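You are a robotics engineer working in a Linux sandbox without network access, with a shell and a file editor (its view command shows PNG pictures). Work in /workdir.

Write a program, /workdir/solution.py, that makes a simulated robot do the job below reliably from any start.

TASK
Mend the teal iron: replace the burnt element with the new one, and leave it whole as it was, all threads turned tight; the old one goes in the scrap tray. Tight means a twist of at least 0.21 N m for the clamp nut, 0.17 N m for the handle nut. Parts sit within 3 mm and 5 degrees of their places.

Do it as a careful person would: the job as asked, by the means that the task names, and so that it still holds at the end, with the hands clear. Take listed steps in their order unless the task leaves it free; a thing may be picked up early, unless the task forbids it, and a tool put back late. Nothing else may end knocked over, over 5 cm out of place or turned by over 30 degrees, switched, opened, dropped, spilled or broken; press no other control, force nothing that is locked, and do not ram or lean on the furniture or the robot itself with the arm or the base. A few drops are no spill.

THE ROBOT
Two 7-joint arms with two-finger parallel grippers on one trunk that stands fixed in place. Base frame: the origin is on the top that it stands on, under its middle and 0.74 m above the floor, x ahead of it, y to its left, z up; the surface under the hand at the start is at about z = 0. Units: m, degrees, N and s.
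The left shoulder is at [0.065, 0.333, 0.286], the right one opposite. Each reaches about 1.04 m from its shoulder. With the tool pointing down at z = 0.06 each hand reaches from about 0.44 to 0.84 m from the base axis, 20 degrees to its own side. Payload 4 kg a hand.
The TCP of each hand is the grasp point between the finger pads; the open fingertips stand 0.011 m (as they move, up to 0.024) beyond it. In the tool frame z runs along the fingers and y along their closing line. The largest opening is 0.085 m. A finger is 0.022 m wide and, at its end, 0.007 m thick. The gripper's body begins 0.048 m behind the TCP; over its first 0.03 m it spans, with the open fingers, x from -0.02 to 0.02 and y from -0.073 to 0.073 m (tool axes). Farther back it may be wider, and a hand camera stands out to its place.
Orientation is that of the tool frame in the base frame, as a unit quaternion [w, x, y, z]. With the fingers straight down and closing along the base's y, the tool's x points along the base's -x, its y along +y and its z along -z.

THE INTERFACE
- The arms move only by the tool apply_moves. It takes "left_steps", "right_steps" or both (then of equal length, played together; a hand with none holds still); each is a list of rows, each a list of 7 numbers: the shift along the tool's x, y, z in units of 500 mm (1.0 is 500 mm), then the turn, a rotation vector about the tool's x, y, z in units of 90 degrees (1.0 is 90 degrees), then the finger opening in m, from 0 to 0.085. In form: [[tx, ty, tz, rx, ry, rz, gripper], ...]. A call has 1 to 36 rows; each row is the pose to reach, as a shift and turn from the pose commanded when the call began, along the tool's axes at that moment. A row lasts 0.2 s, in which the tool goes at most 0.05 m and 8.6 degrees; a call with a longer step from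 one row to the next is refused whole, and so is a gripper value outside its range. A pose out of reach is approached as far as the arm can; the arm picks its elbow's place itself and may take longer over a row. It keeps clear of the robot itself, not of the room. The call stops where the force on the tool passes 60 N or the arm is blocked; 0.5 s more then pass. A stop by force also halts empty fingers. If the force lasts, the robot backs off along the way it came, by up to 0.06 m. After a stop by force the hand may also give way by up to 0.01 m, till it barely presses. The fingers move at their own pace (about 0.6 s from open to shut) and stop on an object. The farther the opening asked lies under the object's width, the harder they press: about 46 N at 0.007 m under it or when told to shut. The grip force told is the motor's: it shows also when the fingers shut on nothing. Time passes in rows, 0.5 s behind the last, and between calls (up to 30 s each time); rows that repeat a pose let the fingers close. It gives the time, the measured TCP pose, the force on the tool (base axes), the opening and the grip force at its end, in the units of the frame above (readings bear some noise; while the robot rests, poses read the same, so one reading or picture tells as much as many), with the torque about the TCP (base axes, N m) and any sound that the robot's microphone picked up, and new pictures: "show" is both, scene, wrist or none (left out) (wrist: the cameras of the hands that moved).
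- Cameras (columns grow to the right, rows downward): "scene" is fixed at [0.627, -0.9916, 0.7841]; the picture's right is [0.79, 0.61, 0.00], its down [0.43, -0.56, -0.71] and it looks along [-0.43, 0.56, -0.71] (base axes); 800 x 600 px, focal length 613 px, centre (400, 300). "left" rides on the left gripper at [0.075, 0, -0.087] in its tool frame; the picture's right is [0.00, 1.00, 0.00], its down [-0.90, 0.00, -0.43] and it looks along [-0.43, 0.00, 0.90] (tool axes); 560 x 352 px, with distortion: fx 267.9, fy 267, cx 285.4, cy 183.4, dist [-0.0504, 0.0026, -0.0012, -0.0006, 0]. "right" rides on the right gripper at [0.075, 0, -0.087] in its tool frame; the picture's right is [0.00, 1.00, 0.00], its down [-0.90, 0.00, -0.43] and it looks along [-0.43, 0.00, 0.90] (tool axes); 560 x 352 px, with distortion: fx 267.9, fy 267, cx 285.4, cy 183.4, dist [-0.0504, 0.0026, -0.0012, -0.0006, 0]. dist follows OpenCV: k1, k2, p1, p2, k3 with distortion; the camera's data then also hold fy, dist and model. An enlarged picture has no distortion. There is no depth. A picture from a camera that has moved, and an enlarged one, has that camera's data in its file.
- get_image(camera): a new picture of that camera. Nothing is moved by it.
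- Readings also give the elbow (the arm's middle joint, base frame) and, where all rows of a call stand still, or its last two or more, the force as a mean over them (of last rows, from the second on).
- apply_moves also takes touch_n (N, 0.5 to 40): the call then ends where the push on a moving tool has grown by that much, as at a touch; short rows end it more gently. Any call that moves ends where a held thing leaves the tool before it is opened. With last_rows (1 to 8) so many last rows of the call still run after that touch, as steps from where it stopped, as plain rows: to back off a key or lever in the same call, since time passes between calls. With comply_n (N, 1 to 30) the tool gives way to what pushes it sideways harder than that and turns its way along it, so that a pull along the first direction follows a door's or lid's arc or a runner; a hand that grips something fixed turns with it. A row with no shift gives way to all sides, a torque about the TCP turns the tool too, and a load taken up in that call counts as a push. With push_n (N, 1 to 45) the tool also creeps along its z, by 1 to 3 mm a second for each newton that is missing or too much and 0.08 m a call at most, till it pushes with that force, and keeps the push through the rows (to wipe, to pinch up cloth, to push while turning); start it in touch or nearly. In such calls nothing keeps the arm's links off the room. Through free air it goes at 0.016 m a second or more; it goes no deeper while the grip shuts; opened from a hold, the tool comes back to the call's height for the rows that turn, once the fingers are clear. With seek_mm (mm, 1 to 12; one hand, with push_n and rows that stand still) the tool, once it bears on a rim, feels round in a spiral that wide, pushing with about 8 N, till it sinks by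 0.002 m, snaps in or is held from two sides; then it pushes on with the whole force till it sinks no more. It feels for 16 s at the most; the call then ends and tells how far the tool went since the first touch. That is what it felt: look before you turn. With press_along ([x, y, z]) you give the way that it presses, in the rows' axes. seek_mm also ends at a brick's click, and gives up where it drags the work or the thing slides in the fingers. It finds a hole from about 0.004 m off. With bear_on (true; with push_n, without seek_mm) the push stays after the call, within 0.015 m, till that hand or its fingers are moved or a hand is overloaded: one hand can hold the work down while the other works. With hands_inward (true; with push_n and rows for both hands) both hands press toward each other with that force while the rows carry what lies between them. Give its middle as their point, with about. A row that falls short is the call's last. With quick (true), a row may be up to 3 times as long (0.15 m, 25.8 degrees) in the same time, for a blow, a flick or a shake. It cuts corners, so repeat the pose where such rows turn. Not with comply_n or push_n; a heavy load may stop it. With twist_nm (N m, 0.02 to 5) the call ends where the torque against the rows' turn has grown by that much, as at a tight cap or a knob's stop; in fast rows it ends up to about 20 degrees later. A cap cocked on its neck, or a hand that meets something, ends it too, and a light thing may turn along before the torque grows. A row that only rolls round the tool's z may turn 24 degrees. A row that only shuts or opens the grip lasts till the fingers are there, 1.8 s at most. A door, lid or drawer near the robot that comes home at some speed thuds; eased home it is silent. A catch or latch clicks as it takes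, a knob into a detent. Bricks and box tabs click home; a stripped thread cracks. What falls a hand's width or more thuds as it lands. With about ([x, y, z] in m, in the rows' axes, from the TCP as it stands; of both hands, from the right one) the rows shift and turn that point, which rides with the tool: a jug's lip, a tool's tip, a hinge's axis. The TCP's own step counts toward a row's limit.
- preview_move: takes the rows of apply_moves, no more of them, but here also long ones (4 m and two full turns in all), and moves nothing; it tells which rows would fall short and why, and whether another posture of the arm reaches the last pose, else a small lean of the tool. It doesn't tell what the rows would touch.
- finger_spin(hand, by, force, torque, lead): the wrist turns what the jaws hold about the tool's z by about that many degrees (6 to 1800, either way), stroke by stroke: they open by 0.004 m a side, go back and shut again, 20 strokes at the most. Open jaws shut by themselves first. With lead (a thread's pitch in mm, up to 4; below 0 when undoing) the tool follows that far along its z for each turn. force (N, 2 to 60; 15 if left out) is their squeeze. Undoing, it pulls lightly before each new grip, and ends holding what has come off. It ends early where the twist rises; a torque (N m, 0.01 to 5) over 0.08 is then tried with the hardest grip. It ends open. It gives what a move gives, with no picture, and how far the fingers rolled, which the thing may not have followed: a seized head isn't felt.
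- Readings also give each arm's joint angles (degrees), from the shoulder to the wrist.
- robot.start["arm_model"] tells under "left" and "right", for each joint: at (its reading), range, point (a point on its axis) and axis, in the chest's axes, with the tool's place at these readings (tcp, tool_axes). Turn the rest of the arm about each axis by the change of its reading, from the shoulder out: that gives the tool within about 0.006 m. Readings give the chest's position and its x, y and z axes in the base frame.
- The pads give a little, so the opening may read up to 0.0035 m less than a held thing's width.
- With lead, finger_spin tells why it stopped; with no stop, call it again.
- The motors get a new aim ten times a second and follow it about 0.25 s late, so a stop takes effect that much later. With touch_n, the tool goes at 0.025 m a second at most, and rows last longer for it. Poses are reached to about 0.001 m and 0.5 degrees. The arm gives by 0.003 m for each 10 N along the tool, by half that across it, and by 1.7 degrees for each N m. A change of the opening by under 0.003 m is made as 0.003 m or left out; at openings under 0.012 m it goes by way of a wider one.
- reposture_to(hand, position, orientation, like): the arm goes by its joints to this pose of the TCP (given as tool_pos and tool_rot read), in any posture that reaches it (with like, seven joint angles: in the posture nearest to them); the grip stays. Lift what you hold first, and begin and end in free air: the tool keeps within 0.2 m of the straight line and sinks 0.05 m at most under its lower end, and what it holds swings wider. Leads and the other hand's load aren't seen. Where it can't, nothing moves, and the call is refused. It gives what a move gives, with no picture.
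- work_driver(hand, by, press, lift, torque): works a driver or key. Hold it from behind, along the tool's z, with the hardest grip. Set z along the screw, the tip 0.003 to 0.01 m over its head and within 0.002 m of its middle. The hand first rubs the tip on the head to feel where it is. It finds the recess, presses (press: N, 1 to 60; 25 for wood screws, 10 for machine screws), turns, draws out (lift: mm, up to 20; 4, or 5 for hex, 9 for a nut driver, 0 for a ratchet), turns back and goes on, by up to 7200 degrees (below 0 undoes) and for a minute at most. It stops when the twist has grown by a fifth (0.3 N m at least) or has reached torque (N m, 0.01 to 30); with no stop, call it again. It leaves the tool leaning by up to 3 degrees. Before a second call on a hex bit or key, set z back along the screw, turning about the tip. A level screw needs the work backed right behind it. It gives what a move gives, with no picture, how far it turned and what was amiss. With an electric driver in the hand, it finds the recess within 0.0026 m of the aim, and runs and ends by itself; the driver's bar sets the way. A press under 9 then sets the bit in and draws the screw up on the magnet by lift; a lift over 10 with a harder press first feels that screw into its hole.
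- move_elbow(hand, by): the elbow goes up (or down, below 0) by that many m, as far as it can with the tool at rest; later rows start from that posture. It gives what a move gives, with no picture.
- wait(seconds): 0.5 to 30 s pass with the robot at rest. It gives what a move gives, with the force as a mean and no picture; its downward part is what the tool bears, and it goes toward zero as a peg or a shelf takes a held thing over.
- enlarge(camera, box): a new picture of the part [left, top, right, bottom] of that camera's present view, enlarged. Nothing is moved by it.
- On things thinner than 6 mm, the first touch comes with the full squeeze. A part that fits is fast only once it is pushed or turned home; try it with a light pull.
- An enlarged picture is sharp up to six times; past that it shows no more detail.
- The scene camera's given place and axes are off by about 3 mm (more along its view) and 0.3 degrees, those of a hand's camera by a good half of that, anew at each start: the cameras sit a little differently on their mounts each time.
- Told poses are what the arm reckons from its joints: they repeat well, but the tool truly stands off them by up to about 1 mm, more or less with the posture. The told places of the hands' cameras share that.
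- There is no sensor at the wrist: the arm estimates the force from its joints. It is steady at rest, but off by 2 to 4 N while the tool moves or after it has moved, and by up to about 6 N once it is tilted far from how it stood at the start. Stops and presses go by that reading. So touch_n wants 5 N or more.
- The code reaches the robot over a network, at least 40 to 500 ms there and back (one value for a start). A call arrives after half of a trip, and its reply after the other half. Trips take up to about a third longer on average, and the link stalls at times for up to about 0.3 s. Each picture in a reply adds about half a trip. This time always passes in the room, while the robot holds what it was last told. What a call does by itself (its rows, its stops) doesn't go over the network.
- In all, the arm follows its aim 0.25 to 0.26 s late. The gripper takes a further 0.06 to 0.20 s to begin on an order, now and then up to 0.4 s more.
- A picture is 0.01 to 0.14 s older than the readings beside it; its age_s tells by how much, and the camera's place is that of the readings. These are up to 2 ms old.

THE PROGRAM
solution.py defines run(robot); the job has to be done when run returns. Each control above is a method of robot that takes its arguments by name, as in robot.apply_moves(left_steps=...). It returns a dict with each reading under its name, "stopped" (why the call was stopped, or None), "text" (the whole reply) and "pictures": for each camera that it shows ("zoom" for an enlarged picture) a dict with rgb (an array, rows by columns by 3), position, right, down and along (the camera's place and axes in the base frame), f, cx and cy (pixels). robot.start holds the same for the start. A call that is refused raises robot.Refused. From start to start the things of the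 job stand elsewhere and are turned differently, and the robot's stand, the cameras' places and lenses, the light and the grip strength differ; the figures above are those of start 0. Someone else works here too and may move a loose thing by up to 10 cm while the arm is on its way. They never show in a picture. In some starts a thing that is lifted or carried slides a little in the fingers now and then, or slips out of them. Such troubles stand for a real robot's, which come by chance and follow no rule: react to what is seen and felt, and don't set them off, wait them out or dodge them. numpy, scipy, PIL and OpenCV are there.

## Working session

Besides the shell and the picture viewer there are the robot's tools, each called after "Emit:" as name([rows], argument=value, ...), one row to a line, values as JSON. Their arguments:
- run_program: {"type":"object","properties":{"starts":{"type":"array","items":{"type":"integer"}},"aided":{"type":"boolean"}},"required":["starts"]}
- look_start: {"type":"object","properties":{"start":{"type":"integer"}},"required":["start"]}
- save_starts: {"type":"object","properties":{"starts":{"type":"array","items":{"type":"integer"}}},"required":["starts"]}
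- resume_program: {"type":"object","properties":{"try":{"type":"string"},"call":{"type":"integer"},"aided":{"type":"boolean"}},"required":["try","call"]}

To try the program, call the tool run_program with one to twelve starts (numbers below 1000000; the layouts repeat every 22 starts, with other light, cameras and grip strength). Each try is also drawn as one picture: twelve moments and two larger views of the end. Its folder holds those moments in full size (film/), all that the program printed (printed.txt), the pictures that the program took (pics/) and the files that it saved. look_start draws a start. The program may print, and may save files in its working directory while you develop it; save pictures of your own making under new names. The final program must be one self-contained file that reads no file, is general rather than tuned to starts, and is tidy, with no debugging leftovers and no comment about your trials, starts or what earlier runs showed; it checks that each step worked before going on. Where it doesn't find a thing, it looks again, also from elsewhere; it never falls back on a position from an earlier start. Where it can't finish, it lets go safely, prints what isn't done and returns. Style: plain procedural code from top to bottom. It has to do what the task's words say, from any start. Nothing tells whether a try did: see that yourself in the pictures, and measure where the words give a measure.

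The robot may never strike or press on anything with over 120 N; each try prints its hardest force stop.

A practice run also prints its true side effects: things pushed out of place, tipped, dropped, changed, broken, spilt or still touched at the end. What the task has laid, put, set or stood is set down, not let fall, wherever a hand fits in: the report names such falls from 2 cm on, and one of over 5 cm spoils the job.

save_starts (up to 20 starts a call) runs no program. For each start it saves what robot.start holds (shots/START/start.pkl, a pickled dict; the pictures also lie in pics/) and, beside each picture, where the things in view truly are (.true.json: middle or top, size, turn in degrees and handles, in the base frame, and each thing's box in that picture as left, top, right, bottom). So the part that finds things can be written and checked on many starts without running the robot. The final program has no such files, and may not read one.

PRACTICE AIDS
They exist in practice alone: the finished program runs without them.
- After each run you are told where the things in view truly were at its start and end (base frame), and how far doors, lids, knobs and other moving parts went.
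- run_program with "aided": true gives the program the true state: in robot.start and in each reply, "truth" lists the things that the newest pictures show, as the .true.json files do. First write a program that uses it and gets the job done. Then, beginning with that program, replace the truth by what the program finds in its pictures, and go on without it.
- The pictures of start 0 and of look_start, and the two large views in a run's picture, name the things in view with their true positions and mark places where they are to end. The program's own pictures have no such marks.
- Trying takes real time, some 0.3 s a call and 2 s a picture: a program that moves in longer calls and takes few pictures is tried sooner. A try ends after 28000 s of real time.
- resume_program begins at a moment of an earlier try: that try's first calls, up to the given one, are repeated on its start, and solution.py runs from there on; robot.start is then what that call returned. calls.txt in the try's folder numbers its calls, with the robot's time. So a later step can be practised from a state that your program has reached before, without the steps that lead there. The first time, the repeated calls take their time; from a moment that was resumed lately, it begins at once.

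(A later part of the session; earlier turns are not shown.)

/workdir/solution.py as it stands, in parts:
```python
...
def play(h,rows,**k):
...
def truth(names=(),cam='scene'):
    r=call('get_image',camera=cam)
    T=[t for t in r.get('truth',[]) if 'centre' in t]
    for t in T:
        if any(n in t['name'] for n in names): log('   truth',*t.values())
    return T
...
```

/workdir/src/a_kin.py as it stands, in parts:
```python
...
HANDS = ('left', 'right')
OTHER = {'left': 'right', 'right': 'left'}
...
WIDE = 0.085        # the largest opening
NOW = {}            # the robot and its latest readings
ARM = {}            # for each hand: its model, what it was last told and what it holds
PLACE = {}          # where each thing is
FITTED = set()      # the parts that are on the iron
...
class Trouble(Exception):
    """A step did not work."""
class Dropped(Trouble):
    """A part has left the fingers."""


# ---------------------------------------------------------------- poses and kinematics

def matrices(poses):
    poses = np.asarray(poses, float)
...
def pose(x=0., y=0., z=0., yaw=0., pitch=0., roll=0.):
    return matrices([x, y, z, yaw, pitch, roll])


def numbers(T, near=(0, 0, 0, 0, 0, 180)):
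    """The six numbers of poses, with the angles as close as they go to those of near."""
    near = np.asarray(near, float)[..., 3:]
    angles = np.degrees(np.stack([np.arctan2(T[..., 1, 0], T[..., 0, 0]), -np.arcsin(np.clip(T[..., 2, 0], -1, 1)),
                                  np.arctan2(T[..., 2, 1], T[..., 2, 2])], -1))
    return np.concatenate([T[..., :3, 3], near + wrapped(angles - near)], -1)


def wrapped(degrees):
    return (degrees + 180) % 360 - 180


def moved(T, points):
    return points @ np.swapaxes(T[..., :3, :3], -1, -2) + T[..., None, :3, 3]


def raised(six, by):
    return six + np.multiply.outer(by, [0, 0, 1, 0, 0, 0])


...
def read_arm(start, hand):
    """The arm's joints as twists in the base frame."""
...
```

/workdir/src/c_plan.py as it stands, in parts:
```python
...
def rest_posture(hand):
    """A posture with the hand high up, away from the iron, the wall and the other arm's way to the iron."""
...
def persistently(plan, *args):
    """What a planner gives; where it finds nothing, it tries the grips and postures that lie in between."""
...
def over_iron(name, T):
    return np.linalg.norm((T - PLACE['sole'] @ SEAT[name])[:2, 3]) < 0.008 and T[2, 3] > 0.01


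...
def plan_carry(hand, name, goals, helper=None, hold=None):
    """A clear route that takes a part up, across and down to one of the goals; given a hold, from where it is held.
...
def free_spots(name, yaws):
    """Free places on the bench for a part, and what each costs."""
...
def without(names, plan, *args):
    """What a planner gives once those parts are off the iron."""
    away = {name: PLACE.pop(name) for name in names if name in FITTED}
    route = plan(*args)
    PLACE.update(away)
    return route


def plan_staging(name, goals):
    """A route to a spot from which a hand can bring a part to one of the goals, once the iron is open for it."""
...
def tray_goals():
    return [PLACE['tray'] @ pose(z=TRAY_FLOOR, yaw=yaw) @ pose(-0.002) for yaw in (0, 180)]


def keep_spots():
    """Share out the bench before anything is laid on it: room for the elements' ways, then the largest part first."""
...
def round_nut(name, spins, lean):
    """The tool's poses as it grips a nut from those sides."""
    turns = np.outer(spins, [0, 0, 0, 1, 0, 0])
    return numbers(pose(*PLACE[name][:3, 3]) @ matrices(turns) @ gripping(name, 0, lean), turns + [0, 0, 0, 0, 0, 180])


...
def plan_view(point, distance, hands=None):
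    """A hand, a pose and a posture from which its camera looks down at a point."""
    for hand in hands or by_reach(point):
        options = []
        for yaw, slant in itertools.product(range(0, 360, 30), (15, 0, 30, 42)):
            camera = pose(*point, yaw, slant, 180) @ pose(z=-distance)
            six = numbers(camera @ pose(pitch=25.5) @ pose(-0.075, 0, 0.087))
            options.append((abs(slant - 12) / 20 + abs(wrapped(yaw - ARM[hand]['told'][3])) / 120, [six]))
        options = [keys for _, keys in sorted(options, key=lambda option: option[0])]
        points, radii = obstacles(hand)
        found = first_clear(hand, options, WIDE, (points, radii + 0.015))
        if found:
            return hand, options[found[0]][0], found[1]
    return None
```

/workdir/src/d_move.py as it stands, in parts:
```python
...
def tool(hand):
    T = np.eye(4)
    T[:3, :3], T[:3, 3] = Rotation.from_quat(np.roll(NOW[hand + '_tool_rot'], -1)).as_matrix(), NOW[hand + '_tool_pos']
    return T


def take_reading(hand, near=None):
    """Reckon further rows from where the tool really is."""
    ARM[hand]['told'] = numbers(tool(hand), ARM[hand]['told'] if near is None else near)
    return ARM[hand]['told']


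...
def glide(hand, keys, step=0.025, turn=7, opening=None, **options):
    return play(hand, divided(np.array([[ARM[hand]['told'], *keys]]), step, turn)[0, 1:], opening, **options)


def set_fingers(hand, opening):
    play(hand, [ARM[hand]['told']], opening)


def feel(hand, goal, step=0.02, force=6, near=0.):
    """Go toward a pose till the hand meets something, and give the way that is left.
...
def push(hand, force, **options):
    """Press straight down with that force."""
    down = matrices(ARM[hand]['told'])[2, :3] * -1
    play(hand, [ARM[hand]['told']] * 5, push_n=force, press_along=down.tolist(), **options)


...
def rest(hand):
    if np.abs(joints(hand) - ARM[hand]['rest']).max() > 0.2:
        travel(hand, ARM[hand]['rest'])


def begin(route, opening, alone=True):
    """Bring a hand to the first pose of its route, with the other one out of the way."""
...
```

```bash
cd /workdir; cat > src/f_job.py <<'E'

# ---------------------------------------------------------------- handling the parts

def seat(name):
    """Where a part comes to rest on the iron: a nut does so on top of its thread."""
    return PLACE['sole'] @ SEAT[name] @ pose(z=TURNS * PITCH.get(name, 0))


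def apart(A, B):
    """How far the ends of a part at A are from those of one at B."""
    ends = np.array([[0.06, 0, 0], [-0.06, 0, 0], [0, 0, 0.03]])
    return np.linalg.norm(moved(A, ends) - moved(B, ends), axis=1).max()


def follow_hand(name, hand):
    PLACE[name] = tool(hand) @ np.linalg.inv(ARM[hand]['hold'])


def come_clear(hand):
    """Take the empty hand straight up."""
    told = take_reading(hand)
    if told[2] < 0.17:
        glide(hand, [raised(told, 0.17 - told[2])], 0.02)


def come_down(hand, goal):
    take_reading(hand)
    glide(hand, [raised(goal, ARM[hand]['told'][2] - goal[2])])
    if feel(hand, goal) > 0.001:
        raise Trouble('the %s hand met something on its way down' % hand)


def grasp(name, hand):
    set_fingers(hand, 0)
    widths = (GRIP[name][2], 0.016) if 'element' in name else (GRIP[name][2],)
    if min(abs(NOW[hand + '_gripper_width'] - width) for width in widths) > 0.004:
        set_fingers(hand, GRIP[name][3])
        raise Trouble('the fingers did not close on the %s' % name)


def release(name, hand):
    follow_hand(name, hand)
    set_fingers(hand, GRIP[name][3])
    ARM[hand]['hold'] = None


def approach(name, route, alone=True):
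    """Look at a part from above and come down round it; tell whether it still lay where the route begins."""
    hand, keys, before = route['hand'], route['keys'], PLACE[name]
    begin(route, GRIP[name][3], alone)
    if not sighted(name, hand):
        locate(name)
    if apart(before, PLACE[name]) > 0.005:
        return False
    grip = numbers(PLACE[name] @ route['hold'], keys[1])
    keys[:3] += grip - keys[1]
    come_down(hand, grip)
    return True


def take(name, route):
    grasp(name, route['hand'])
    ARM[route['hand']].update(hold=route['hold'], part=name)


def lift(name, route):
    hand, keys = route['hand'], route['keys']
    if name == 'plate' and name in FITTED and 'burnt element' in FITTED:
        feel(hand, raised(keys[1], 0.022), force=10)
        follow_hand(name, hand)
        if element_sticks(hand):
            lay_down(name, hand, keys[1])
            come_clear(hand)
            shear()
            raise Trouble('the burnt element stuck to the plate')
    if feel(hand, keys[2], force=10) > 0.002:
        raise Stuck('the %s does not come up' % name)
    FITTED.discard(name)


def lay_down(name, hand, goal):
    """Lower a part till it touches, and let go of it there."""
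    left = feel(hand, raised(goal, 0.008)) or feel(hand, raised(goal, -0.008), 0.002, near=0.012)
    if not 0 < left < 0.014:
        raise Trouble('the %s found no rest where it should' % name)
    release(name, hand)


def slide_on(name, hand, goal):
    """Lower a part along the studs or the spindle till it is home, and let go of it there."""
    for force in (8, 8, 0):
        feel(hand, raised(goal, -0.005), 0.003, near=0.008)
        told = ARM[hand]['told']
        if name == 'knob' and told[2] - goal[2] < 0.013:
            push(hand, 45, seek_mm=2)
        if ARM[hand]['told'][2] - goal[2] < 0.003:
            release(name, hand)
            FITTED.add(name)
            return
        if force:
            push(hand, force, seek_mm=3)
            goal = np.r_[ARM[hand]['told'][:2], goal[2:]]
    raise Trouble('the %s does not go home' % name)


def deliver(name, route, target):
    """Carry a lifted part to the end of its route and leave it there."""
    hand, keys = route['hand'], route['keys']
    glide(hand, keys[3:5])
    ARM[hand]['hold'] = hold = held_as(name, hand)
    follow_hand(name, hand)
    fitting = over_iron(name, route['goal'])
    if fitting and apart(np.linalg.inv(hold), np.linalg.inv(route['hold'])) > 0.004:
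        raise Trouble('the %s has slid in the fingers' % name)
    if target == 'tray':
        before = PLACE['tray']
        if not sighted('tray', hand) or apart(before, PLACE['tray']) > 0.005:
            raise Trouble('the tray is not where it was')
    if fitting:
        home = seat(name)
        home[:3, :3] = route['goal'][:3, :3] if name in PITCH else home[:3, :3]
        goal = numbers(home @ hold, keys[5])
        take_reading(hand)
        glide(hand, [raised(goal, keys[4][2] - keys[5][2])] * 3)
        slide_on(name, hand, goal)
    else:
        lay_down(name, hand, keys[5])
    glide(hand, [raised(ARM[hand]['told'], keys[6][2] - ARM[hand]['told'][2])], 0.02)
    if not sighted(name, hand):
        locate(name)
    if fitting or over_iron(name, matrices(keys[1]) @ np.linalg.inv(hold)):
        sighted('sole', hand)


def free_hands():
    """After trouble: lay down what is still held, and take both hands up."""
    for hand in HANDS:
        hold, name = ARM[hand]['hold'], ARM[hand]['part']
        take_reading(hand)
        if hold is not None and NOW[hand + '_gripper_width'] > 0.008:
            follow_hand(name, hand)
            if name in FITTED:
                feel(hand, raised(ARM[hand]['told'], -0.14), 0.003)
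            else:
                spots, cost = free_spots(name, (0,) if name in ROUND else range(0, 360, 30))
                routes = (plan_carry(hand, name, [spots[k]], hold=hold) for k in np.argsort(cost)[:400:8])
                route = next(filter(None, routes), None)
                if route:
                    feel(hand, route['keys'][2], force=10)
                    glide(hand, route['keys'][3:5])
                feel(hand, raised(ARM[hand]['told'], -0.3), 0.004)
        if hold is not None:
            release(name, hand)
        come_clear(hand)


def plan_route(name, target):
    if target == 'bench':
        return persistently(plan_knob) if name == 'knob' and name in FITTED else persistently(plan_parking, name)
    goals = tray_goals() if target == 'tray' else [seat(name)]
    return persistently(plan_move, name, goals) or plan_staging(name, goals)


def arrived(name, target):
    if target == 'tray':
        local = moved(np.linalg.inv(PLACE['tray']) @ PLACE[name], SKIN[name])
        return (np.abs(local).max(0) < [0.104, 0.054, 0.03]).all()
    return (name in FITTED) == (target == 'iron')


def bring(name, target):
    """Bring a part to the bench, the tray or the iron, however many goes that takes."""
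    for _ in range(12):
        if arrived(name, target):
            return
        route = plan_route(name, target)
        if not route:
            raise Trouble('no way to bring the %s to the %s' % (name, target))
        hand = route['hand']
        try:
            if target == 'iron' and NOW['sole seen by'] != hand:
                locate('sole', [hand])
            if target == 'tray':
                before = PLACE['tray']
                locate('tray')
                if apart(before, PLACE['tray']) > 0.004:
                    continue
            if 'helper' in route:
                pull_knob(route)
            elif approach(name, route):
                take(name, route)
                lift(name, route)
            else:
                continue
            deliver(name, route, target)
        except Trouble as trouble:
            print(trouble)
            free_hands()
            locate(name)
            if isinstance(trouble, Stuck) and name in PITCH:
                undo(name, 2)
    raise Trouble('the %s is not on the %s' % (name, target))


def pull_knob(route):
    """Pull the knob off its spindle while the other hand holds the iron down by its hood."""
    hand, helper = route['hand'], route['helper']
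    far = helper['hand']
    begin(helper, helper['opening'])
    glide(far, helper['keys'][1:], 0.015)
    try:
        if not feel(far, raised(helper['keys'][1], -0.012), 0.002, near=0.012):
            raise Trouble('the %s hand did not find the hood' % far)
        glide(far, [raised(ARM[far]['told'], -0.003)])
        if not approach('knob', route, alone=False):
            raise Trouble('the knob is not where it was')
        take('knob', route)
        for step in range(10):
            if step > 2:
                glide(far, [raised(ARM[far]['told'], -0.0012)])
            glide(hand, [raised(ARM[hand]['told'], 0.002)] * 2)
            if 'pop' in NOW['text']:
                break
        lift('knob', route)
    finally:
        glide(far, helper['keys'][::-1], 0.015)
    rest(far)


def shear():
    """Break the burnt element's bond with the plate, by squeezing the edge of one against the far edge of the other."""
    route = persistently(plan_shear)
    if not route:
        raise Trouble('no way to free the burnt element from the plate')
    hand, keys = route['hand'], route['keys']
    begin(route, SHEAR_OPENING)
    come_down(hand, keys[1])
    feel(hand, raised(keys[1], -0.009), 0.002, 5, near=0.009)
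    glide(hand, [raised(ARM[hand]['told'], 0.0015)])
    set_fingers(hand, 0)
    set_fingers(hand, SHEAR_OPENING)
    glide(hand, keys[::-1], 0.02)


# ---------------------------------------------------------------- threads

def come_to_nut(name, way):
    """Plan the strokes for a nut and come down round it, ready for the first."""
    strokes = persistently(plan_strokes, name, way)
    if not strokes:
        raise Trouble('no room to turn the %s' % name)
    hand = strokes['hand']
    begin(strokes, GRIP[name][3])
    if not sighted(name, hand):
        raise Trouble('the %s is not where it was' % name)
    come_down(hand, round_nut(name, strokes['spins'][:1], strokes['lean'])[0])
    return dict(strokes, posture=joints(hand))


def stroke(name, strokes, press=0., **options):
    """Grip the nut, turn it, following its thread, and go back; give the turns made and whether the twist ended them."""
    hand, lean, (first, last) = strokes['hand'], strokes['lean'], strokes['spins'][[0, -1]]
    count = int(abs(last - first) / (8 if lean else 15.5 if options else 23.5)) + 1
    spins = np.linspace(first, last, count + 1)
    height = PLACE[name][2, 3] - SEAT[name][2, 3]
    rise = np.clip(height + PITCH[name] * (spins - first) / 360, 0, (TURNS + 0.3) * PITCH[name]) - height
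    keys = round_nut(name, spins, lean) + np.outer(rise - press * (spins != first), [0, 0, 1, 0, 0, 0])
    grasp(name, hand)
    stopped = play(hand, keys[1:], **options)
    at = int(np.argmin(np.abs(keys[:, 3] - ARM[hand]['told'][3])))
    PLACE[name] = pose(z=rise[at]) @ PLACE[name]
    set_fingers(hand, GRIP[name][3])
    back = np.linspace(spins[at], first, int(abs(spins[at] - first) / (8 if lean else 23.5)) + 2)
    if stopped:
        glide(hand, round_nut(name, back[:1], lean), turn=8)
    play(hand, round_nut(name, back[1:], lean))
    return abs(spins[at] - first) / 360, stopped


def elbow_strayed(strokes):
    return np.abs(joints(strokes['hand']) - strokes['posture']).max() > 0.22


def undo(name, turns):
    while turns > 0:
        strokes = come_to_nut(name, 1)
        while turns > 0 and not elbow_strayed(strokes):
            turns -= stroke(name, strokes)[0]
        come_clear(strokes['hand'])


def twist_held(name, strokes):
    """Turn a seated nut on in small steps, and give the twist that it bears."""
    hand, first = strokes['hand'], strokes['spins'][0]
    grasp(name, hand)
    held, free = [], []
    for key in round_nut(name, first - np.arange(3, 16, 3), strokes['lean']):
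        play(hand, [key, key])
        held.append(NOW[hand + '_ft_torque'][2])
    for _ in range(3):
        set_fingers(hand, GRIP[name][3])
        free.append(NOW[hand + '_ft_torque'][2])
    glide(hand, round_nut(name, [first], strokes['lean']))
    return np.mean(held[2:]) - np.mean(free)


def tighten(name):
    turns = 0
    while turns < 2 * TURNS:
        strokes = come_to_nut(name, -1)
        while turns < 2 * TURNS and not elbow_strayed(strokes):
            made, stopped = stroke(name, strokes, 0.0008 * (turns < 1.2), twist_nm=0.3)
            turns += max(made, 0.1)
            if (stopped or turns > TURNS + 1.5) and twist_held(name, strokes) > 0.27:
                come_clear(strokes['hand'])
                if turns < TURNS - 1.5:
                    raise Trouble('the %s binds before it is seated' % name)
                PLACE[name] = pose(*PLACE[name][:2, 3], SEAT[name][2, 3])
                return
        come_clear(strokes['hand'])
    raise Trouble('the %s does not get tight' % name)


# ---------------------------------------------------------------- the job

def make_room():
    """Lay the new element where a hand can take it to the iron, and keep a spot for each part."""
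    goals = [PLACE['sole'] @ SEAT['new element']]
    if not without(SEAT, plan_move, 'new element', goals):
        route = plan_staging('new element', goals)
        if route and approach('new element', route):
            take('new element', route)
            lift('new element', route)
            deliver('new element', route, 'bench')
    keep_spots()


def run(robot):
    NOW.update(robot.start, robot=robot, jitter=0, backward=False)
    for hand in HANDS:
        ARM[hand] = dict(read_arm(robot.start, hand), told=numbers(tool(hand)), opening=WIDE, hold=None, part=None)
    parts = list(SEAT)[:7]
    left = ['take the %s off' % name for name in parts] + ['scrap the burnt element']
    left += ['fit the %s' % name for name in ['new element'] + parts[::-1]]
    try:
        survey()
        make_room()
        for name in parts:
            if name in PITCH:
                undo(name, TURNS + 1)
            bring(name, 'bench')
            left.pop(0)
        bring('burnt element', 'tray')
        left.pop(0)
        for name in ['new element'] + parts[::-1]:
            bring(name, 'iron')
            if name in PITCH:
                tighten(name)
            left.pop(0)
        for hand in HANDS:
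            rest(hand)
        print('The iron is mended.')
    except (Trouble, robot.Refused) as trouble:
        print('Stopped, as %s. Not done: %s.' % (trouble, '; '.join(left)))
        free_hands()
E
python - <<'E'
s=open('/workdir/src/a_kin.py').read()
s=s.replace('''    """A part has left the fingers."""
''','''    """A part has left the fingers."""


class Stuck(Trouble):
    """A part does not come off."""
''')
open('/workdir/src/a_kin.py','w').write(s)
E
cat > src/e_see.py <<'E'

# ---------------------------------------------------------------- seeing

def camera_pose(picture):
    T = np.eye(4)
    T[:3] = np.array([picture[key] for key in ('right', 'down', 'along', 'position')]).T
    return T


def pixels(view, points):
    local = moved(np.linalg.inv(view['pose']), points)
    return local[..., :2] / np.maximum(local[..., 2:], 0.01) * view['f'] + view['centre']


def present_view(camera):
    """Where a camera is now, and its lens."""
    start = NOW['robot'].start
    picture = start['pictures'][camera]
    T = camera_pose(picture)
    if camera in HANDS:
        T = tool(camera) @ ARM[camera]['mount']
    return dict(pose=T, f=picture['f'], centre=np.array([picture['cx'], picture['cy']]), size=np.array(picture['rgb'].shape[1::-1]))


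def snapshot(camera, points=None, margin=0.02):
    """An enlarged, and so undistorted, picture of the points, or of all that the camera sees."""
    view = present_view(camera)
    size = view['size']
    low, high = np.zeros(2), size
    if points is not None:
        seen = pixels(view, (points[:, None] + margin * np.r_[np.eye(3), -np.eye(3)]).reshape(-1, 3))
        low, high = np.clip(seen.min(0), 0, size), np.clip(seen.max(0), 0, size)
    half = size / 2 * max(((high - low) / size).max(), 1 / 6)
    middle = np.clip((low + high) / 2, half, size - half)
    picture = command('enlarge', camera=camera, box=np.r_[middle - half, middle + half].round().astype(int).tolist())['pictures']['zoom']
    return dict(camera=camera, pose=camera_pose(picture), f=picture['f'], centre=np.array([picture['cx'], picture['cy']]),
                size=np.array(picture['rgb'].shape[1::-1]), rgb=picture['rgb'])
E
cat > dev/log.py <<'E'

# ---- development logging
import pickle, time, traceback, builtins
np.set_printoptions(precision=4, suppress=True, linewidth=220)
DEV = dict(n=0, pic=0, truth={})
def log(*a):
    with open('log.txt', 'a') as f: builtins.print(*a, file=f)
def print(*a):
    log('>> PRINT', *a)
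    if DEV.get('loud', 0) < 6 or str(a[0]).startswith(('Stopped', 'The iron')): DEV['loud'] = DEV.get('loud', 0) + 1; builtins.print(*a)
_command = command
def command(control, **k):
    try: r = _command(control, **k)
    except NOW['robot'].Refused as e: log('REFUSED', control, e); raise
    DEV['n'] += 1
    if control not in ('enlarge', 'get_image'):
        h = k.get('hand') or ('left' if 'left_steps' in k else 'right')
        ks = {a: (np.round(b).tolist() if a == 'like' else b) for a, b in k.items() if 'steps' not in a and a not in ('hand', 'position', 'orientation', 'press_along')}
        extra = [l for l in r['text'].split('\n') if not l.startswith(('left_', 'right_', 'time', 'chest', 'stop', 'truth'))]
        s = numbers(tool(h))
        log(f"{DEV['n']} [{NOW['time']:.0f}] {h[0]} {control[:5]}{len(k.get(h + '_steps', []))} {ks or ''} p{NOW[h + '_tool_pos']} a{s[3:].round().tolist()} F{NOW[h + '_wrist_force']} T{NOW[h + '_ft_torque'][2]} w{NOW[h + '_gripper_width']} q{[round(x) for x in NOW[h + '_joint angles']]} {(r['stopped'] or '')[:130]} {str(extra or '')[:300]}")
    return r
def record(kind, name, view, **more):
    DEV['pic'] += 1
    rec = dict(kind=kind, name=name, view={k: v for k, v in view.items() if k in ('camera', 'pose', 'f', 'centre', 'size')}, png=cv2.imencode('.png', view['rgb'][..., ::-1])[1].tobytes(), n=DEV['n'], time=NOW['time'],
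               place=dict(PLACE), fitted=set(FITTED), truth=NOW.get('truth'), tools={h: tool(h) for h in HANDS}, widths={h: NOW[h + '_gripper_width'] for h in HANDS},
               joints={h: joints(h) for h in HANDS}, holds={h: (ARM[h]['part'], ARM[h]['hold']) for h in HANDS}, **more)
    with open('records.pkl', 'ab') as f: pickle.dump(rec, f)
def traced(name):
    f = globals()[name]
    def g(*a, **k):
        t = time.process_time(); log(f"## [{NOW['time']:.0f}] {name}", *[x for x in a if isinstance(x, (str, int, float))])
        r = f(*a, **k)
        if name.startswith(('plan', 'twist', 'keep', 'element', 'persist')): log('   ->', f'{time.process_time() - t:.1f}s', {a: (np.round(b, 3).tolist() if a != 'keys' else np.round(np.array(b)[[1, 5] if len(b) > 6 else [0]], 3).tolist()) for a, b in r.items() if a in ('keys', 'lean', 'cost')} if isinstance(r, dict) else r)
        return r
    globals()[name] = g
for _n in ('bring', 'plan_route', 'undo', 'tighten', 'twist_held', 'come_to_nut', 'shear', 'pull_knob', 'slide_on', 'lay_down', 'free_hands', 'keep_spots', 'lift', 'approach'): traced(_n)
_run = run
def run(robot):
    pickle.dump(robot.start, open('start.pkl', 'wb'))
    try: _run(robot)
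    except Exception: log(traceback.format_exc()); builtins.print(traceback.format_exc()[-600:])
E
cat > dev/truth.py <<'E'

# ---- truth in place of perception
TN = {'rear nut': ('handle nut', 0, .007), 'front nut': ('handle nut', 0, .007), 'handle': ('iron handle', 0, .029), 'knob': ('heat knob', 0, .007), 'hood': ('iron hood', .004, .023),
      'clamp nut': ('clamp nut', 0, .0065), 'plate': ('pressure plate', .01, .0055), 'burnt element': ('burnt element', .002, .0115), 'new element': ('new element', .002, .0115),
      'sole': ('soleplate', .011, .07), 'tray': ('scrap tray', 0, .004), 'leaflet': ('leaflet', 0, .133)}
def true_pose(name, near=None):
    n, du, dz = TN[name]
    c = [t for t in NOW.get('truth') or [] if t['name'] == n]
    if near is None and name in PLACE: near = PLACE[name][:3, 3]
    if n == 'handle nut':
        o = PLACE['front nut' if name == 'rear nut' else 'rear nut'][:3, 3] + [0, 0, .007]
        c = [t for t in c if np.linalg.norm(t['centre'] - o) > 0.012]
    if not c: return None, None
    t = min(c, key=lambda t: np.linalg.norm(np.array(t.get('centre', t.get('top'))) - near) if near is not None else 0)
    T = pose(*t.get('centre', t.get('top')), t['yaw'] + 90 * (name == 'tray')) @ pose(-du, 0, -dz)
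    if name in PITCH and name in PLACE: T[:3, :3] = pose(yaw=numbers(PLACE[name])[3])[:3, :3]
    if name == 'tray' and name in PLACE and T[:3, 0] @ PLACE[name][:3, 0] < 0: T = T @ pose(yaw=180)
    if name in ('sole', 'tray', 'leaflet') or T[2, 3] < 0.002: T[2, 3] = 0
    return T, t
def ask_truth(name, cams):
    T, t = true_pose(name)
    for c in cams:
        if T is None: command('get_image', camera=c); T, t = true_pose(name)
    return T, t
def accept(name, T, t):
    log('   truth', name, t.get('centre', t.get('top')), t['yaw'], t.get('tilt'), 'off', (T - PLACE[name])[:3, 3] * 1000 if name in PLACE else '')
    if t.get('tilt', 0) > 12: log('>> TUMBLED', name, t); raise SystemError('tumbled ' + name + str(t))
    PLACE[name] = T
    if name in SEAT: (FITTED.add if over_iron(name, T) else FITTED.discard)(name)
def sighted(name, hand):
    view = snapshot(hand, moved(PLACE[name], SKIN[name])); record('sight', name, view)
    T, t = ask_truth(name, (hand, 'scene'))
    if name == 'sole': NOW['sole seen by'] = hand
    if T is None: log('   no truth for', name); return name in ('sole', 'tray')
    if apart(T, PLACE[name]) > 0.015: log('>> MOVED', name, numbers(T), numbers(PLACE[name])); return False
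    accept(name, T, t); return True
def locate(name, hands=None):
    route = plan_view(PLACE[name][:3, 3] * [1, 1, 0] + [0, 0, 0.04], 0.33, hands)
    if not route: log('>> NO VIEW', name); hand = hands[0] if hands else 'right'
    else: begin(route, ARM[route['hand']]['opening']); hand = route['hand']
    view = snapshot(hand); record('wide', name, view)
    T, t = ask_truth(name, (hand, 'scene', OTHER[hand]))
    if T is None:
        if name in ('leaflet', 'sole'): return
        raise Trouble('the %s is lost' % name)
    accept(name, T, t)
    if name != 'leaflet': sighted(name, hand)
def held_as(name, hand):
    follow_hand(name, hand)
    view = snapshot(hand, moved(PLACE[name], SKIN[name]), 0.01); record('held', name, view)
    T, t = ask_truth(name, (hand, 'scene')); hold = ARM[hand]['hold']
    if T is None: log('   no truth for held', name); return hold
    d = (np.linalg.inv(tool(hand))[:3, :3] @ (T - PLACE[name])[:3, 3])
    log('>> held', name, 'slide', (d * 1000).round(1), 'tilt', t['tilt'], 'yaw', round(wrapped(t['yaw'] - numbers(PLACE[name])[3])), 'w', NOW[hand + '_gripper_width'])
    return hold if np.linalg.norm(d) < 0.0015 else hold @ pose(*-d)
def element_sticks(hand):
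    view = snapshot(hand, moved(PLACE['burnt element'], SKIN['burnt element'])); record('stick', 'burnt element', view)
    T, t = ask_truth('burnt element', (hand, 'scene')); log('>> stick', t); return T is not None and T[2, 3] > 0.024
def survey():
    start = NOW['robot'].start
    for h in HANDS: ARM[h]['mount'] = np.linalg.inv(tool(h)) @ camera_pose(start['pictures'][h])
    S = true_pose('sole')[0]
    if S is None: S = true_pose('hood')[0]; S[2, 3] = 0
    PLACE['sole'] = PLACE['jig'] = PLACE['kits'] = PLACE['backdrop'] = S
    for n in list(SEAT)[:8]: PLACE[n] = S @ SEAT[n]; FITTED.add(n)
    for n, d in (('tray', pose(-0.22, 0, 0, 90)), ('new element', pose(0.22)), ('leaflet', pose(-0.03, 0.33))):
        T = true_pose(n, (S @ d)[:3, 3])[0]; PLACE[n] = S @ d if T is None or np.linalg.norm((T - S @ d)[:3, 3]) > 0.25 else T
    for h in HANDS: ARM[h]['rest'] = rest_posture(h)
    for h in HANDS:
        for g in (0.02, 0.06, WIDE): set_fingers(h, g); record('fingers', h, snapshot(h, moved(tool(h), np.array([[0, -g / 2, 0.02], [0, g / 2, 0.02]])), 0.015))
    for h in HANDS: rest(h)
    record('scene', 'all', snapshot('scene')); record('scene', 'iron', snapshot('scene', moved(S, SKIN['jig']), 0.1))
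    for n in ('leaflet', 'tray', 'new element', 'sole'):
        keep = PLACE[n]; locate(n)
        if n == 'leaflet' and np.linalg.norm((PLACE[n] - keep)[:3, 3]) > 0.2: PLACE[n] = keep
E
python - <<'E'
s=open('/workdir/src/c_plan.py').read()
s=s.replace("            return hand, options[found[0]][0], found[1]","            return dict(hand=hand, keys=options[found[0]], posture=found[1])")
open('/workdir/src/c_plan.py','w').write(s)
E
cat > build.sh <<'E'
#!/bin/sh
# build.sh final | log | truth
cd /workdir; cat src/[a-f]*.py > solution.py
[ "$1" = truth ] && cat dev/truth.py >> solution.py
[ "$1" != final ] && cat dev/log.py >> solution.py
[ -n "$2" ] && cat "$2" >> solution.py
python -m py_compile solution.py
E
chmod +x build.sh; ./build.sh truth; python -m pyflakes solution.py 2>&1 | head; cat dev/emu.py | head -30
```

```text
python3.13: No module named pyflakes
import sys; sys.path.insert(0,'/workdir'); sys.path.insert(0,'/workdir/dev')
from kin import *
from lib import down, rows_to
s=pickle.load(open('/workdir/shots/3/start.pkl','rb'));M=model(s,'right')
def emu(q,p,R,n=30):
    q=np.radians(q);p0,R0=fk(M,q)[:2]
    for a,b in rows_to(p0,R0,[(np.array(p),R)],0,0.01,2): q,e=ik(M,a,b,q)
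    return np.round(np.degrees(q),1)
print(emu(s['right_joint angles'],[0.5187,-0.2782,0.239],down(180,25)),[21.0,45.7,35.8,61.5,-20.4,104.7,-169.4])
print(emu([21.0,45.7,35.8,61.5,-20.4,104.7,-169.4],[0.5293,-0.317,0.1905],down(180)),[26.5,31.1,38.8,93.3,-21.5,63.0,-162.0])
print(emu([25.4,34.5,37.1,96.9,-24.2,56.8,-159.7],[0.5295,-0.3174,0.1471],down(359.9)),[-4.5,31.8,-8.9,95.4,5.9,53.3,-6.7])
print(emu([-4.5,31.8,-8.9,95.4,5.9,53.3,-6.7],[0.5295,-0.3174,0.1471],down(178)),[-30.8,43.5,-54.7,94.2,38.9,63.4,145.3])
print(emu([-31.2,38.6,-54.1,92.1,33.8,65.7,150.2],[0.6107,-0.2357,0.039],down(135)),[-7.6,55.2,-33.1,80.2,33.8,54.7,101.3])
print(emu([-34.1,50.3,-85.9,104.0,51.4,77.8,170.8],[0.5713,-0.1951,0.0394],down(135)),[-10.7,57.6,-47.4,87.0,47.8,57.3,84.8])
print(emu([-31.5,35.6,-61.5,95.9,33.3,68.7,97.0],[0.357,-0.2769,0.2111],down(135)),[-49.5,20.5,-75.1,118.1,23.8,58.5,97.7])
print(emu([-62.7,40.0,-121.4,126.6,33.3,79.3,62.2],[0.5102,-0.2979,0.1986],down(135,25)),[-38.5,68.7,-90.1,75.4,44.6,98.1,94.3])
```

```bash
cd /workdir; python - <<'E'
s=open('/workdir/src/f_job.py').read()
s=s.replace("""            release(name, hand)
        come_clear(hand)
""","""            release(name, hand)
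        elif ARM[hand]['opening'] == 0:
            set_fingers(hand, NOW[hand + '_gripper_width'] + 0.012)
        come_clear(hand)
""")
open('/workdir/src/f_job.py','w').write(s)
E
./build.sh truth
```

```text
(no output)
```

Emit:
run_program(starts=[0,4,12], aided=true)

```text
start 0: the program ran to its end; ended at 2506 s after 1170 calls; force stops 0; side effects: none; picture: runs/028_start0/film.png
truly, at the start (base frame, m): new element middle [0.24, -0.272, 0.012], turned 48.0 degrees; iron hood middle [0.15, -0.538, 0.039], turned 90.0 degrees; iron handle middle [0.15, -0.542, 0.091], turned 90.0 degrees; heat knob middle [0.15, -0.542, 0.069], turned 90.0 degrees; handle nut middle [0.15, -0.599, 0.127], turned 90.0 degrees; handle nut middle [0.15, -0.485, 0.127], turned 90.0 degrees; scrap tray top [0.176, -0.749, 0.004], turned 99.0 degrees; soleplate middle [0.15, -0.531, 0.07], turned 90.0 degrees; scrap tray middle [0.176, -0.749, 0.011], turned 99.0 degrees; leaflet middle [-0.17, -0.553, 0.133], turned 99.0 degrees; red reel middle [0.25, -0.045, 0.021], turned -90.0 degrees; blue reel middle [0.25, -0.12, 0.021], turned -90.0 degrees; grip pillar middle [0.07, -0.93, 0.023], turned -90.0 degrees; yellow bobbin middle [0.26, 0.025, 0.006], turned -90.0 degrees; green reel middle [0.175, -0.045, 0.021], turned -90.0 degrees; yellow reel middle [0.175, -0.12, 0.021], turned -90.0 degrees
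truly, at the end (base frame, m): new element middle [0.151, -0.539, 0.027], turned 90.0 degrees; iron hood middle [0.15, -0.536, 0.039], turned 90.0 degrees; iron handle middle [0.15, -0.539, 0.091], turned 90.0 degrees; heat knob middle [0.15, -0.54, 0.069], turned 90.0 degrees; handle nut middle [0.151, -0.597, 0.127], turned 171.0 degrees; handle nut middle [0.15, -0.483, 0.127], turned -178.0 degrees; burnt element middle [0.178, -0.751, 0.016], turned 9.0 degrees; scrap tray top [0.176, -0.749, 0.004], turned 99.0 degrees
the burnt element stuck to the plate
the new element does not go home
The iron is mended.

start 4: the program ran to its end; ended at 2581 s after 1215 calls; force stops 0; side effects: none; picture: runs/028_start4/film.png
truly, at the start (base frame, m): new element middle [0.348, -0.031, 0.012], turned -67.0 degrees; iron hood middle [0.486, -0.275, 0.039], turned 135.0 degrees; iron handle middle [0.489, -0.278, 0.091], turned 135.0 degrees; heat knob middle [0.489, -0.278, 0.069], turned 135.0 degrees; handle nut middle [0.529, -0.318, 0.127], turned 135.0 degrees; handle nut middle [0.449, -0.238, 0.127], turned 135.0 degrees; scrap tray top [0.703, -0.429, 0.004], turned 126.0 degrees; leaflet middle [0.277, -0.542, 0.133], turned 147.0 degrees; reel pin middle [0.205, -0.057, 0.044], turned -45.0 degrees; soleplate middle [0.481, -0.27, 0.07], turned 135.0 degrees; reel pin middle [0.169, -0.022, 0.044], turned -45.0 degrees; blue reel middle [0.261, 0.091, 0.021], turned -45.0 degrees; yellow reel middle [0.208, 0.038, 0.021], turned -45.0 degrees; reel pin middle [0.134, 0.014, 0.044], turned -45.0 degrees
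truly, at the end (base frame, m): new element middle [0.486, -0.276, 0.028], turned 135.0 degrees; iron hood middle [0.484, -0.274, 0.039], turned 135.0 degrees; iron handle middle [0.489, -0.278, 0.091], turned 135.0 degrees; heat knob middle [0.487, -0.278, 0.071], turned 135.0 degrees; handle nut middle [0.527, -0.318, 0.127], turned -134.0 degrees; handle nut middle [0.447, -0.237, 0.127], turned -124.0 degrees; burnt element middle [0.704, -0.43, 0.016], turned 35.0 degrees; scrap tray top [0.703, -0.429, 0.004], turned 126.0 degrees
the burnt element stuck to the plate
the burnt element stuck to the plate
the burnt element stuck to the plate
the right hand lost its hold
The iron is mended.

start 12: the program ran to its end; ended at 2056 s after 906 calls; force stops 0; side effects: none; picture: runs/028_start12/film.png
truly, at the start (base frame, m): new element middle [0.206, -0.036, 0.012], turned -150.0 degrees; iron hood middle [0.2, -0.288, 0.039], turned 90.0 degrees; iron handle middle [0.2, -0.292, 0.091], turned 90.0 degrees; heat knob middle [0.2, -0.292, 0.069], turned 90.0 degrees; handle nut middle [0.2, -0.349, 0.127], turned 90.0 degrees; handle nut middle [0.2, -0.235, 0.127], turned 90.0 degrees; scrap tray top [0.178, -0.506, 0.004], turned 73.0 degrees; cockerel latch middle [0.29, -0.69, 0.037], turned 90.0 degrees; scrap tray middle [0.178, -0.506, 0.011], turned 73.0 degrees; hinge pin middle [0.291, -0.77, 0.012], turned 90.0 degrees
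truly, at the end (base frame, m): new element middle [0.206, -0.036, 0.012], turned -150.0 degrees; pressure plate middle [0.202, -0.283, 0.025], turned 90.0 degrees; iron hood middle [0.053, -0.129, 0.023], turned 60.0 degrees; iron handle middle [0.31, -0.142, 0.029], turned 90.0 degrees; clamp nut middle [0.181, -0.122, 0.007], turned 129.0 degrees; heat knob middle [0.24, -0.112, 0.007], turned 8.0 degrees; handle nut middle [-0.049, -0.123, 0.007], turned 165.0 degrees; handle nut middle [0.321, -0.404, 0.007], turned -156.0 degrees; burnt element middle [0.2, -0.291, 0.028], turned 90.0 degrees; scrap tray top [0.178, -0.506, 0.004], turned 73.0 degrees; soleplate middle [0.201, -0.281, 0.07], turned 90.0 degrees; scrap tray middle [0.178, -0.506, 0.011], turned 73.0 degrees; reel pin middle [0.155, 0.065, 0.044], turned -90.0 degrees; leaflet middle [-0.153, -0.363, 0.133], turned 96.0 degrees; reel pin middle [0.155, 0.115, 0.044], turned -90.0 degrees
the knob does not come up
the burnt element stuck to the plate
the burnt element stuck to the plate
the burnt element stuck to the plate
the burnt element stuck to the plate
the burnt element stuck to the plate
Stopped, as the plate is not on the bench. Not done: take the plate off; scrap the burnt element; fit the new element; fit the plate; fit the clamp nut; fit the hood; fit the knob; fit the handle; fit the front nut; fit the rear nut.
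```

```bash
cd /workdir; for k in 0 4 12; do echo "=== $k"; grep -E "^## .*(bring|undo|tighten)|^>>|REFUSED|heard" runs/028_start$k/log.txt | grep -v "^>> held.*slide \[ *-\?0\.[0-9] *-\?0\.[0-9] *-\?0\.[0-9]*\]" | cut -c1-130 | sed 's/^\([0-9]* \[[0-9]*\]\).*heard/\1 heard/' | tr '\n' ';' | cut -c1-3500; echo; done; ls -la runs/028_start0 | head -12
```

```text
=== 0
## [74] undo rear nut 7;## [334] bring rear nut bench;## [378] undo front nut 7;## [595] bring front nut bench;>> held front nut slide [-1.9  0.4 -1. ] tilt 0 yaw 114 w 0.0248;## [638] bring handle bench;## [672] bring knob bench;302 [722] r apply2  p[0.1486, -0.5432, 0.1012] a[-121.0, 6.0, 180.0] F[-0.7, 2.5, -0.7] T-0.1 w0.036 q[-73, 16, 0, 138, -8, 31, -4;>> held knob slide [-0.5 -0.  -0.3] tilt 2 yaw 0 w 0.036;## [744] bring hood bench;>> held hood slide [ 0.4 -1.1 -0.4] tilt 0 yaw 0 w 0.042;## [780] undo clamp nut 7;## [998] bring clamp nut bench;>> held clamp nut slide [1.1 0.6 0.3] tilt 0 yaw 129 w 0.0276;## [1030] bring plate bench;>> stick {'name': 'burnt element', 'centre': [0.149, -0.54, 0.05], 'size': [0.175, 0.081, 0.023], 'yaw': 90.0, 'tilt': 0, 'foot_to;>> PRINT the burnt element stuck to the plate;>> stick {'name': 'burnt element', 'centre': [0.149, -0.539, 0.028], 'size': [0.175, 0.081, 0.023], 'yaw': 90.0, 'tilt': 0, 'foot_;>> held plate slide [ 0.6 -0.   0.1] tilt 0 yaw -1 w 0.058;## [1121] bring burnt element tray;>> held burnt element slide [-1.9  0.   0.9] tilt 0 yaw -1 w 0.036;## [1161] bring new element iron;>> PRINT the new element does not go home;## [1326] bring plate iron;>> held plate slide [-1.  -0.3 -1.1] tilt 0 yaw 0 w 0.058;## [1374] bring clamp nut iron;>> held clamp nut slide [ 0.2  0.  -0.3] tilt 0 yaw 130 w 0.0276;## [1409] tighten clamp nut;## [1666] bring hood iron;##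 [1704] bring knob iron;749 [1738] r apply5 {'push_n': 45, 'seek_mm': 2} p[0.1496, -0.5395, 0.0848] a[-121.0, 0.0, 180.0] F[1.1, 3.2, 2.0] T0.19 w0.036 q[;## [1742] bring handle iron;>> held handle slide [-0.6  0.3 -0. ] tilt 0 yaw 0 w 0.0289;## [1778] bring front nut iron;## [1812] tighten front nut;## [2115] bring rear nut iron;## [2147] tighten rear nut;>> PRINT The iron is mended.;

=== 4
## [58] undo rear nut 7;## [297] bring rear nut bench;## [339] undo front nut 7;## [592] bring front nut bench;## [624] bring handle bench;## [668] bring knob bench;318 [710] r apply2  p[0.488, -0.2787, 0.0948] a[-45.0, 0.0, 180.0] F[-0.1, 1.0, -0.8] T0.24 w0.0359 q[7, 32, 1, 106, 0, 41, -51]  ;>> held knob slide [ 0.4 -0.  -0.6] tilt 0 yaw 0 w 0.0359;## [735] bring hood bench;>> held hood slide [ 1.2 -0.3 -0.5] tilt 0 yaw 0 w 0.0421;## [772] undo clamp nut 7;## [980] bring clamp nut bench;## [1022] bring plate bench;>> stick {'name': 'burnt element', 'centre': [0.488, -0.277, 0.05], 'size': [0.175, 0.081, 0.023], 'yaw': 135.0, 'tilt': 0, 'foot_;>> PRINT the burnt element stuck to the plate;>> stick {'name': 'burnt element', 'centre': [0.487, -0.278, 0.049], 'size': [0.175, 0.081, 0.023], 'yaw': 135.0, 'tilt': 0, 'foot;>> PRINT the burnt element stuck to the plate;>> stick {'name': 'burnt element', 'centre': [0.488, -0.277, 0.049], 'size': [0.175, 0.081, 0.023], 'yaw': 135.0, 'tilt': 0, 'foot;>> PRINT the burnt element stuck to the plate;>> stick {'name': 'burnt element', 'centre': [0.488, -0.278, 0.028], 'size': [0.175, 0.081, 0.023], 'yaw': 135.0, 'tilt': 0, 'foot;## [1211] bring burnt element tray;577 [1234] r apply7 {'touch_n': 10} p[0.5477, -0.3373, 0.1394] a[-45.0, 18.0, 180.0] F[2.8, -2.7, -1.2] T0.03 w0.0096 q[-7, 43, 1,;>> PRINT the right hand lost its hold;>> held burnt element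 slide [0.  0.  0.7] tilt 0 yaw 0 w 0.0359;## [1296] bring new element iron;>> held new element slide [-1.1  0.8 -0.9] tilt 0 yaw -1 w 0.0359;## [1349] bring plate iron;## [1395] bring clamp nut iron;>> held clamp nut slide [ 0.4  0.8 -1.3] tilt 0 yaw 128 w 0.0276;## [1439] tighten clamp nut;## [1828] bring hood iron;>> held hood slide [ 1.  -0.6 -0.9] tilt 0 yaw 0 w 0.0421;## [1872] bring knob iron;>> held knob slide [1.2 0.5 0.3] tilt 0 yaw 1 w 0.0359;## [1920] bring handle iron;>> held handle slide [ 1.4 -0.1  0.2] tilt 0 yaw 0 w 0.0289;## [1952] bring front nut iron;>> held front nut slide [ 0.6 -0.   0.1] tilt 0 yaw 123 w 0.0247;## [1998] tighten front nut;## [2251] bring rear nut iron;## [2288] tighten rear nut;>> PRINT The iron is mended.;

=== 12
REFUSED reposture_to it found no way there; nothing moved;## [84] undo rear nut 7;## [489] bring rear nut bench;>> held rear nut slide [1.5 0.1 0. ] tilt 0 yaw 120 w 0.0248;## [530] undo front nut 7;## [796] bring front nut bench;>> held front nut slide [-0.   0.5 -1. ] tilt 0 yaw 114 w 0.0248;## [843] bring handle bench;## [878] bring knob bench;>> PRINT the knob does not come up;420 [1028] l apply4 {'touch_n': 10} p[0.1986, -0.2897, 0.091] a[89.0, -1.0, 180.0] F[-0.3, -0.1, -0.7] T-0.04 w0.0357 q[78, 56, 3,;>> held knob slide [-0.7  0.8 -6.2] tilt 1 yaw 7 w 0.0357;## [1056] bring hood bench;>> held hood slide [ 1.  -1.2  0.1] tilt 0 yaw 0 w 0.042;## [1097] undo clamp nut 7;## [1338] bring clamp nut bench;>> held clamp nut slide [-0.  -0.3  0.5] tilt 0 yaw 39 w 0.0276;## [1370] bring plate bench;>> stick {'name': 'burnt element', 'centre': [0.2, -0.286, 0.05], 'size': [0.175, 0.081, 0.023], 'yaw': 90.0, 'tilt': 0, 'foot_top;>> PRINT the burnt element stuck to the plate;>> stick {'name': 'burnt element', 'centre': [0.2,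 -0.288, 0.049], 'size': [0.175, 0.081, 0.023], 'yaw': 90.0, 'tilt': 0, 'foot_to;>> PRINT the burnt element stuck to the plate;>> stick {'name': 'burnt element', 'centre': [0.2, -0.288, 0.049], 'size': [0.175, 0.081, 0.023], 'yaw': 90.0, 'tilt': 0, 'foot_to;>> PRINT the burnt element stuck to the plate;>> stick {'name': 'burnt element', 'centre': [0.2, -0.289, 0.05], 'size': [0.175, 0.081, 0.023], 'yaw': 90.0, 'tilt': 0, 'foot_top;>> PRINT the burnt element stuck to the plate;>> stick {'name': 'burnt element', 'centre': [0.2, -0.289, 0.049], 'size': [0.175, 0.081, 0.023], 'yaw': 90.0, 'tilt': 0, 'foot_to;>> PRINT the burnt element stuck to the plate;>> stick {'name': 'burnt element', 'centre': [0.2, -0.289, 0.047], 'size': [0.175, 0.081, 0.023], 'yaw': 90.0, 'tilt': 0, 'foot_to;>> PRINT the burnt element stuck to the plate;>> stick {'name': 'burnt element', 'centre': [0.2, -0.291, 0.048], 'size': [0.175, 0.081, 0.023], 'yaw': 90.0, 'tilt': 0, 'foot_to;>> PRINT the burnt element stuck to the plate;>> stick {'name': 'burnt element', 'centre': [0.2, -0.291, 0.049], 'size': [0.175, 0.081, 0.023], 'yaw': 90.0, 'tilt': 0, 'foot_to;>> PRINT the burnt element stuck to the plate;>> stick {'name': 'burnt element', 'centre': [0.2, -0.291, 0.049], 'size': [0.175, 0.081, 0.023], 'yaw': 90.0, 'tilt': 0, 'foot_to;>> PRINT the burnt element stuck to the plate;>> stick {'name': 'burnt element', 'centre': [0.2, -0.291, 0.049], 'size': [0.175, 0.081, 0.023], 'yaw': 90.0, 'tilt': 0, 'foot_to;>> PRINT the burnt element stuck to the plate;>> stick {'name': 'burnt element', 'centre': [0.2, -0.29, 0.049], 'size': [0.175, 0.081, 0.023], 'yaw': 90.0, 'tilt': 0, 'foot_top;>> PRINT the burnt element stuck to the plate;>> stick {'name': 'burnt element', 'centre': [0.2, -0.291, 0.049], 'size': [0.175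, 0.081, 0.023], 'yaw': 90.0, 'tilt': 0, 'foot_to;>> PRINT the burnt element stuck to the plate;>> PRINT Stopped, as the plate is not on the bench. Not done: take the plate off; scrap the burnt element; fit the new element; fi;

total 41024
drwxr-xr-x  4 agent agent     4096 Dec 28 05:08 .
drwxr-xr-x 39 agent agent     4096 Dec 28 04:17 ..
-rw-r--r--  1 agent agent    28376 Jan  1  1970 calls.txt
drwxr-xr-x  2 agent agent     4096 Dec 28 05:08 film
-rw-r--r--  1 agent agent  1548389 Jan  1  1970 film.png
-rw-r--r--  1 agent agent   233635 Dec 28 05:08 log.txt
drwxr-xr-x  2 agent agent    12288 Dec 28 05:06 pics
-rw-r--r--  1 agent agent       90 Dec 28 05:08 printed.txt
-rw-r--r--  1 agent agent 37447801 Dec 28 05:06 records.pkl
-rw-r--r--  1 agent agent    66129 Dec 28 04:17 solution.py
-rw-r--r--  1 agent agent  2629649 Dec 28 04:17 start.pkl
```

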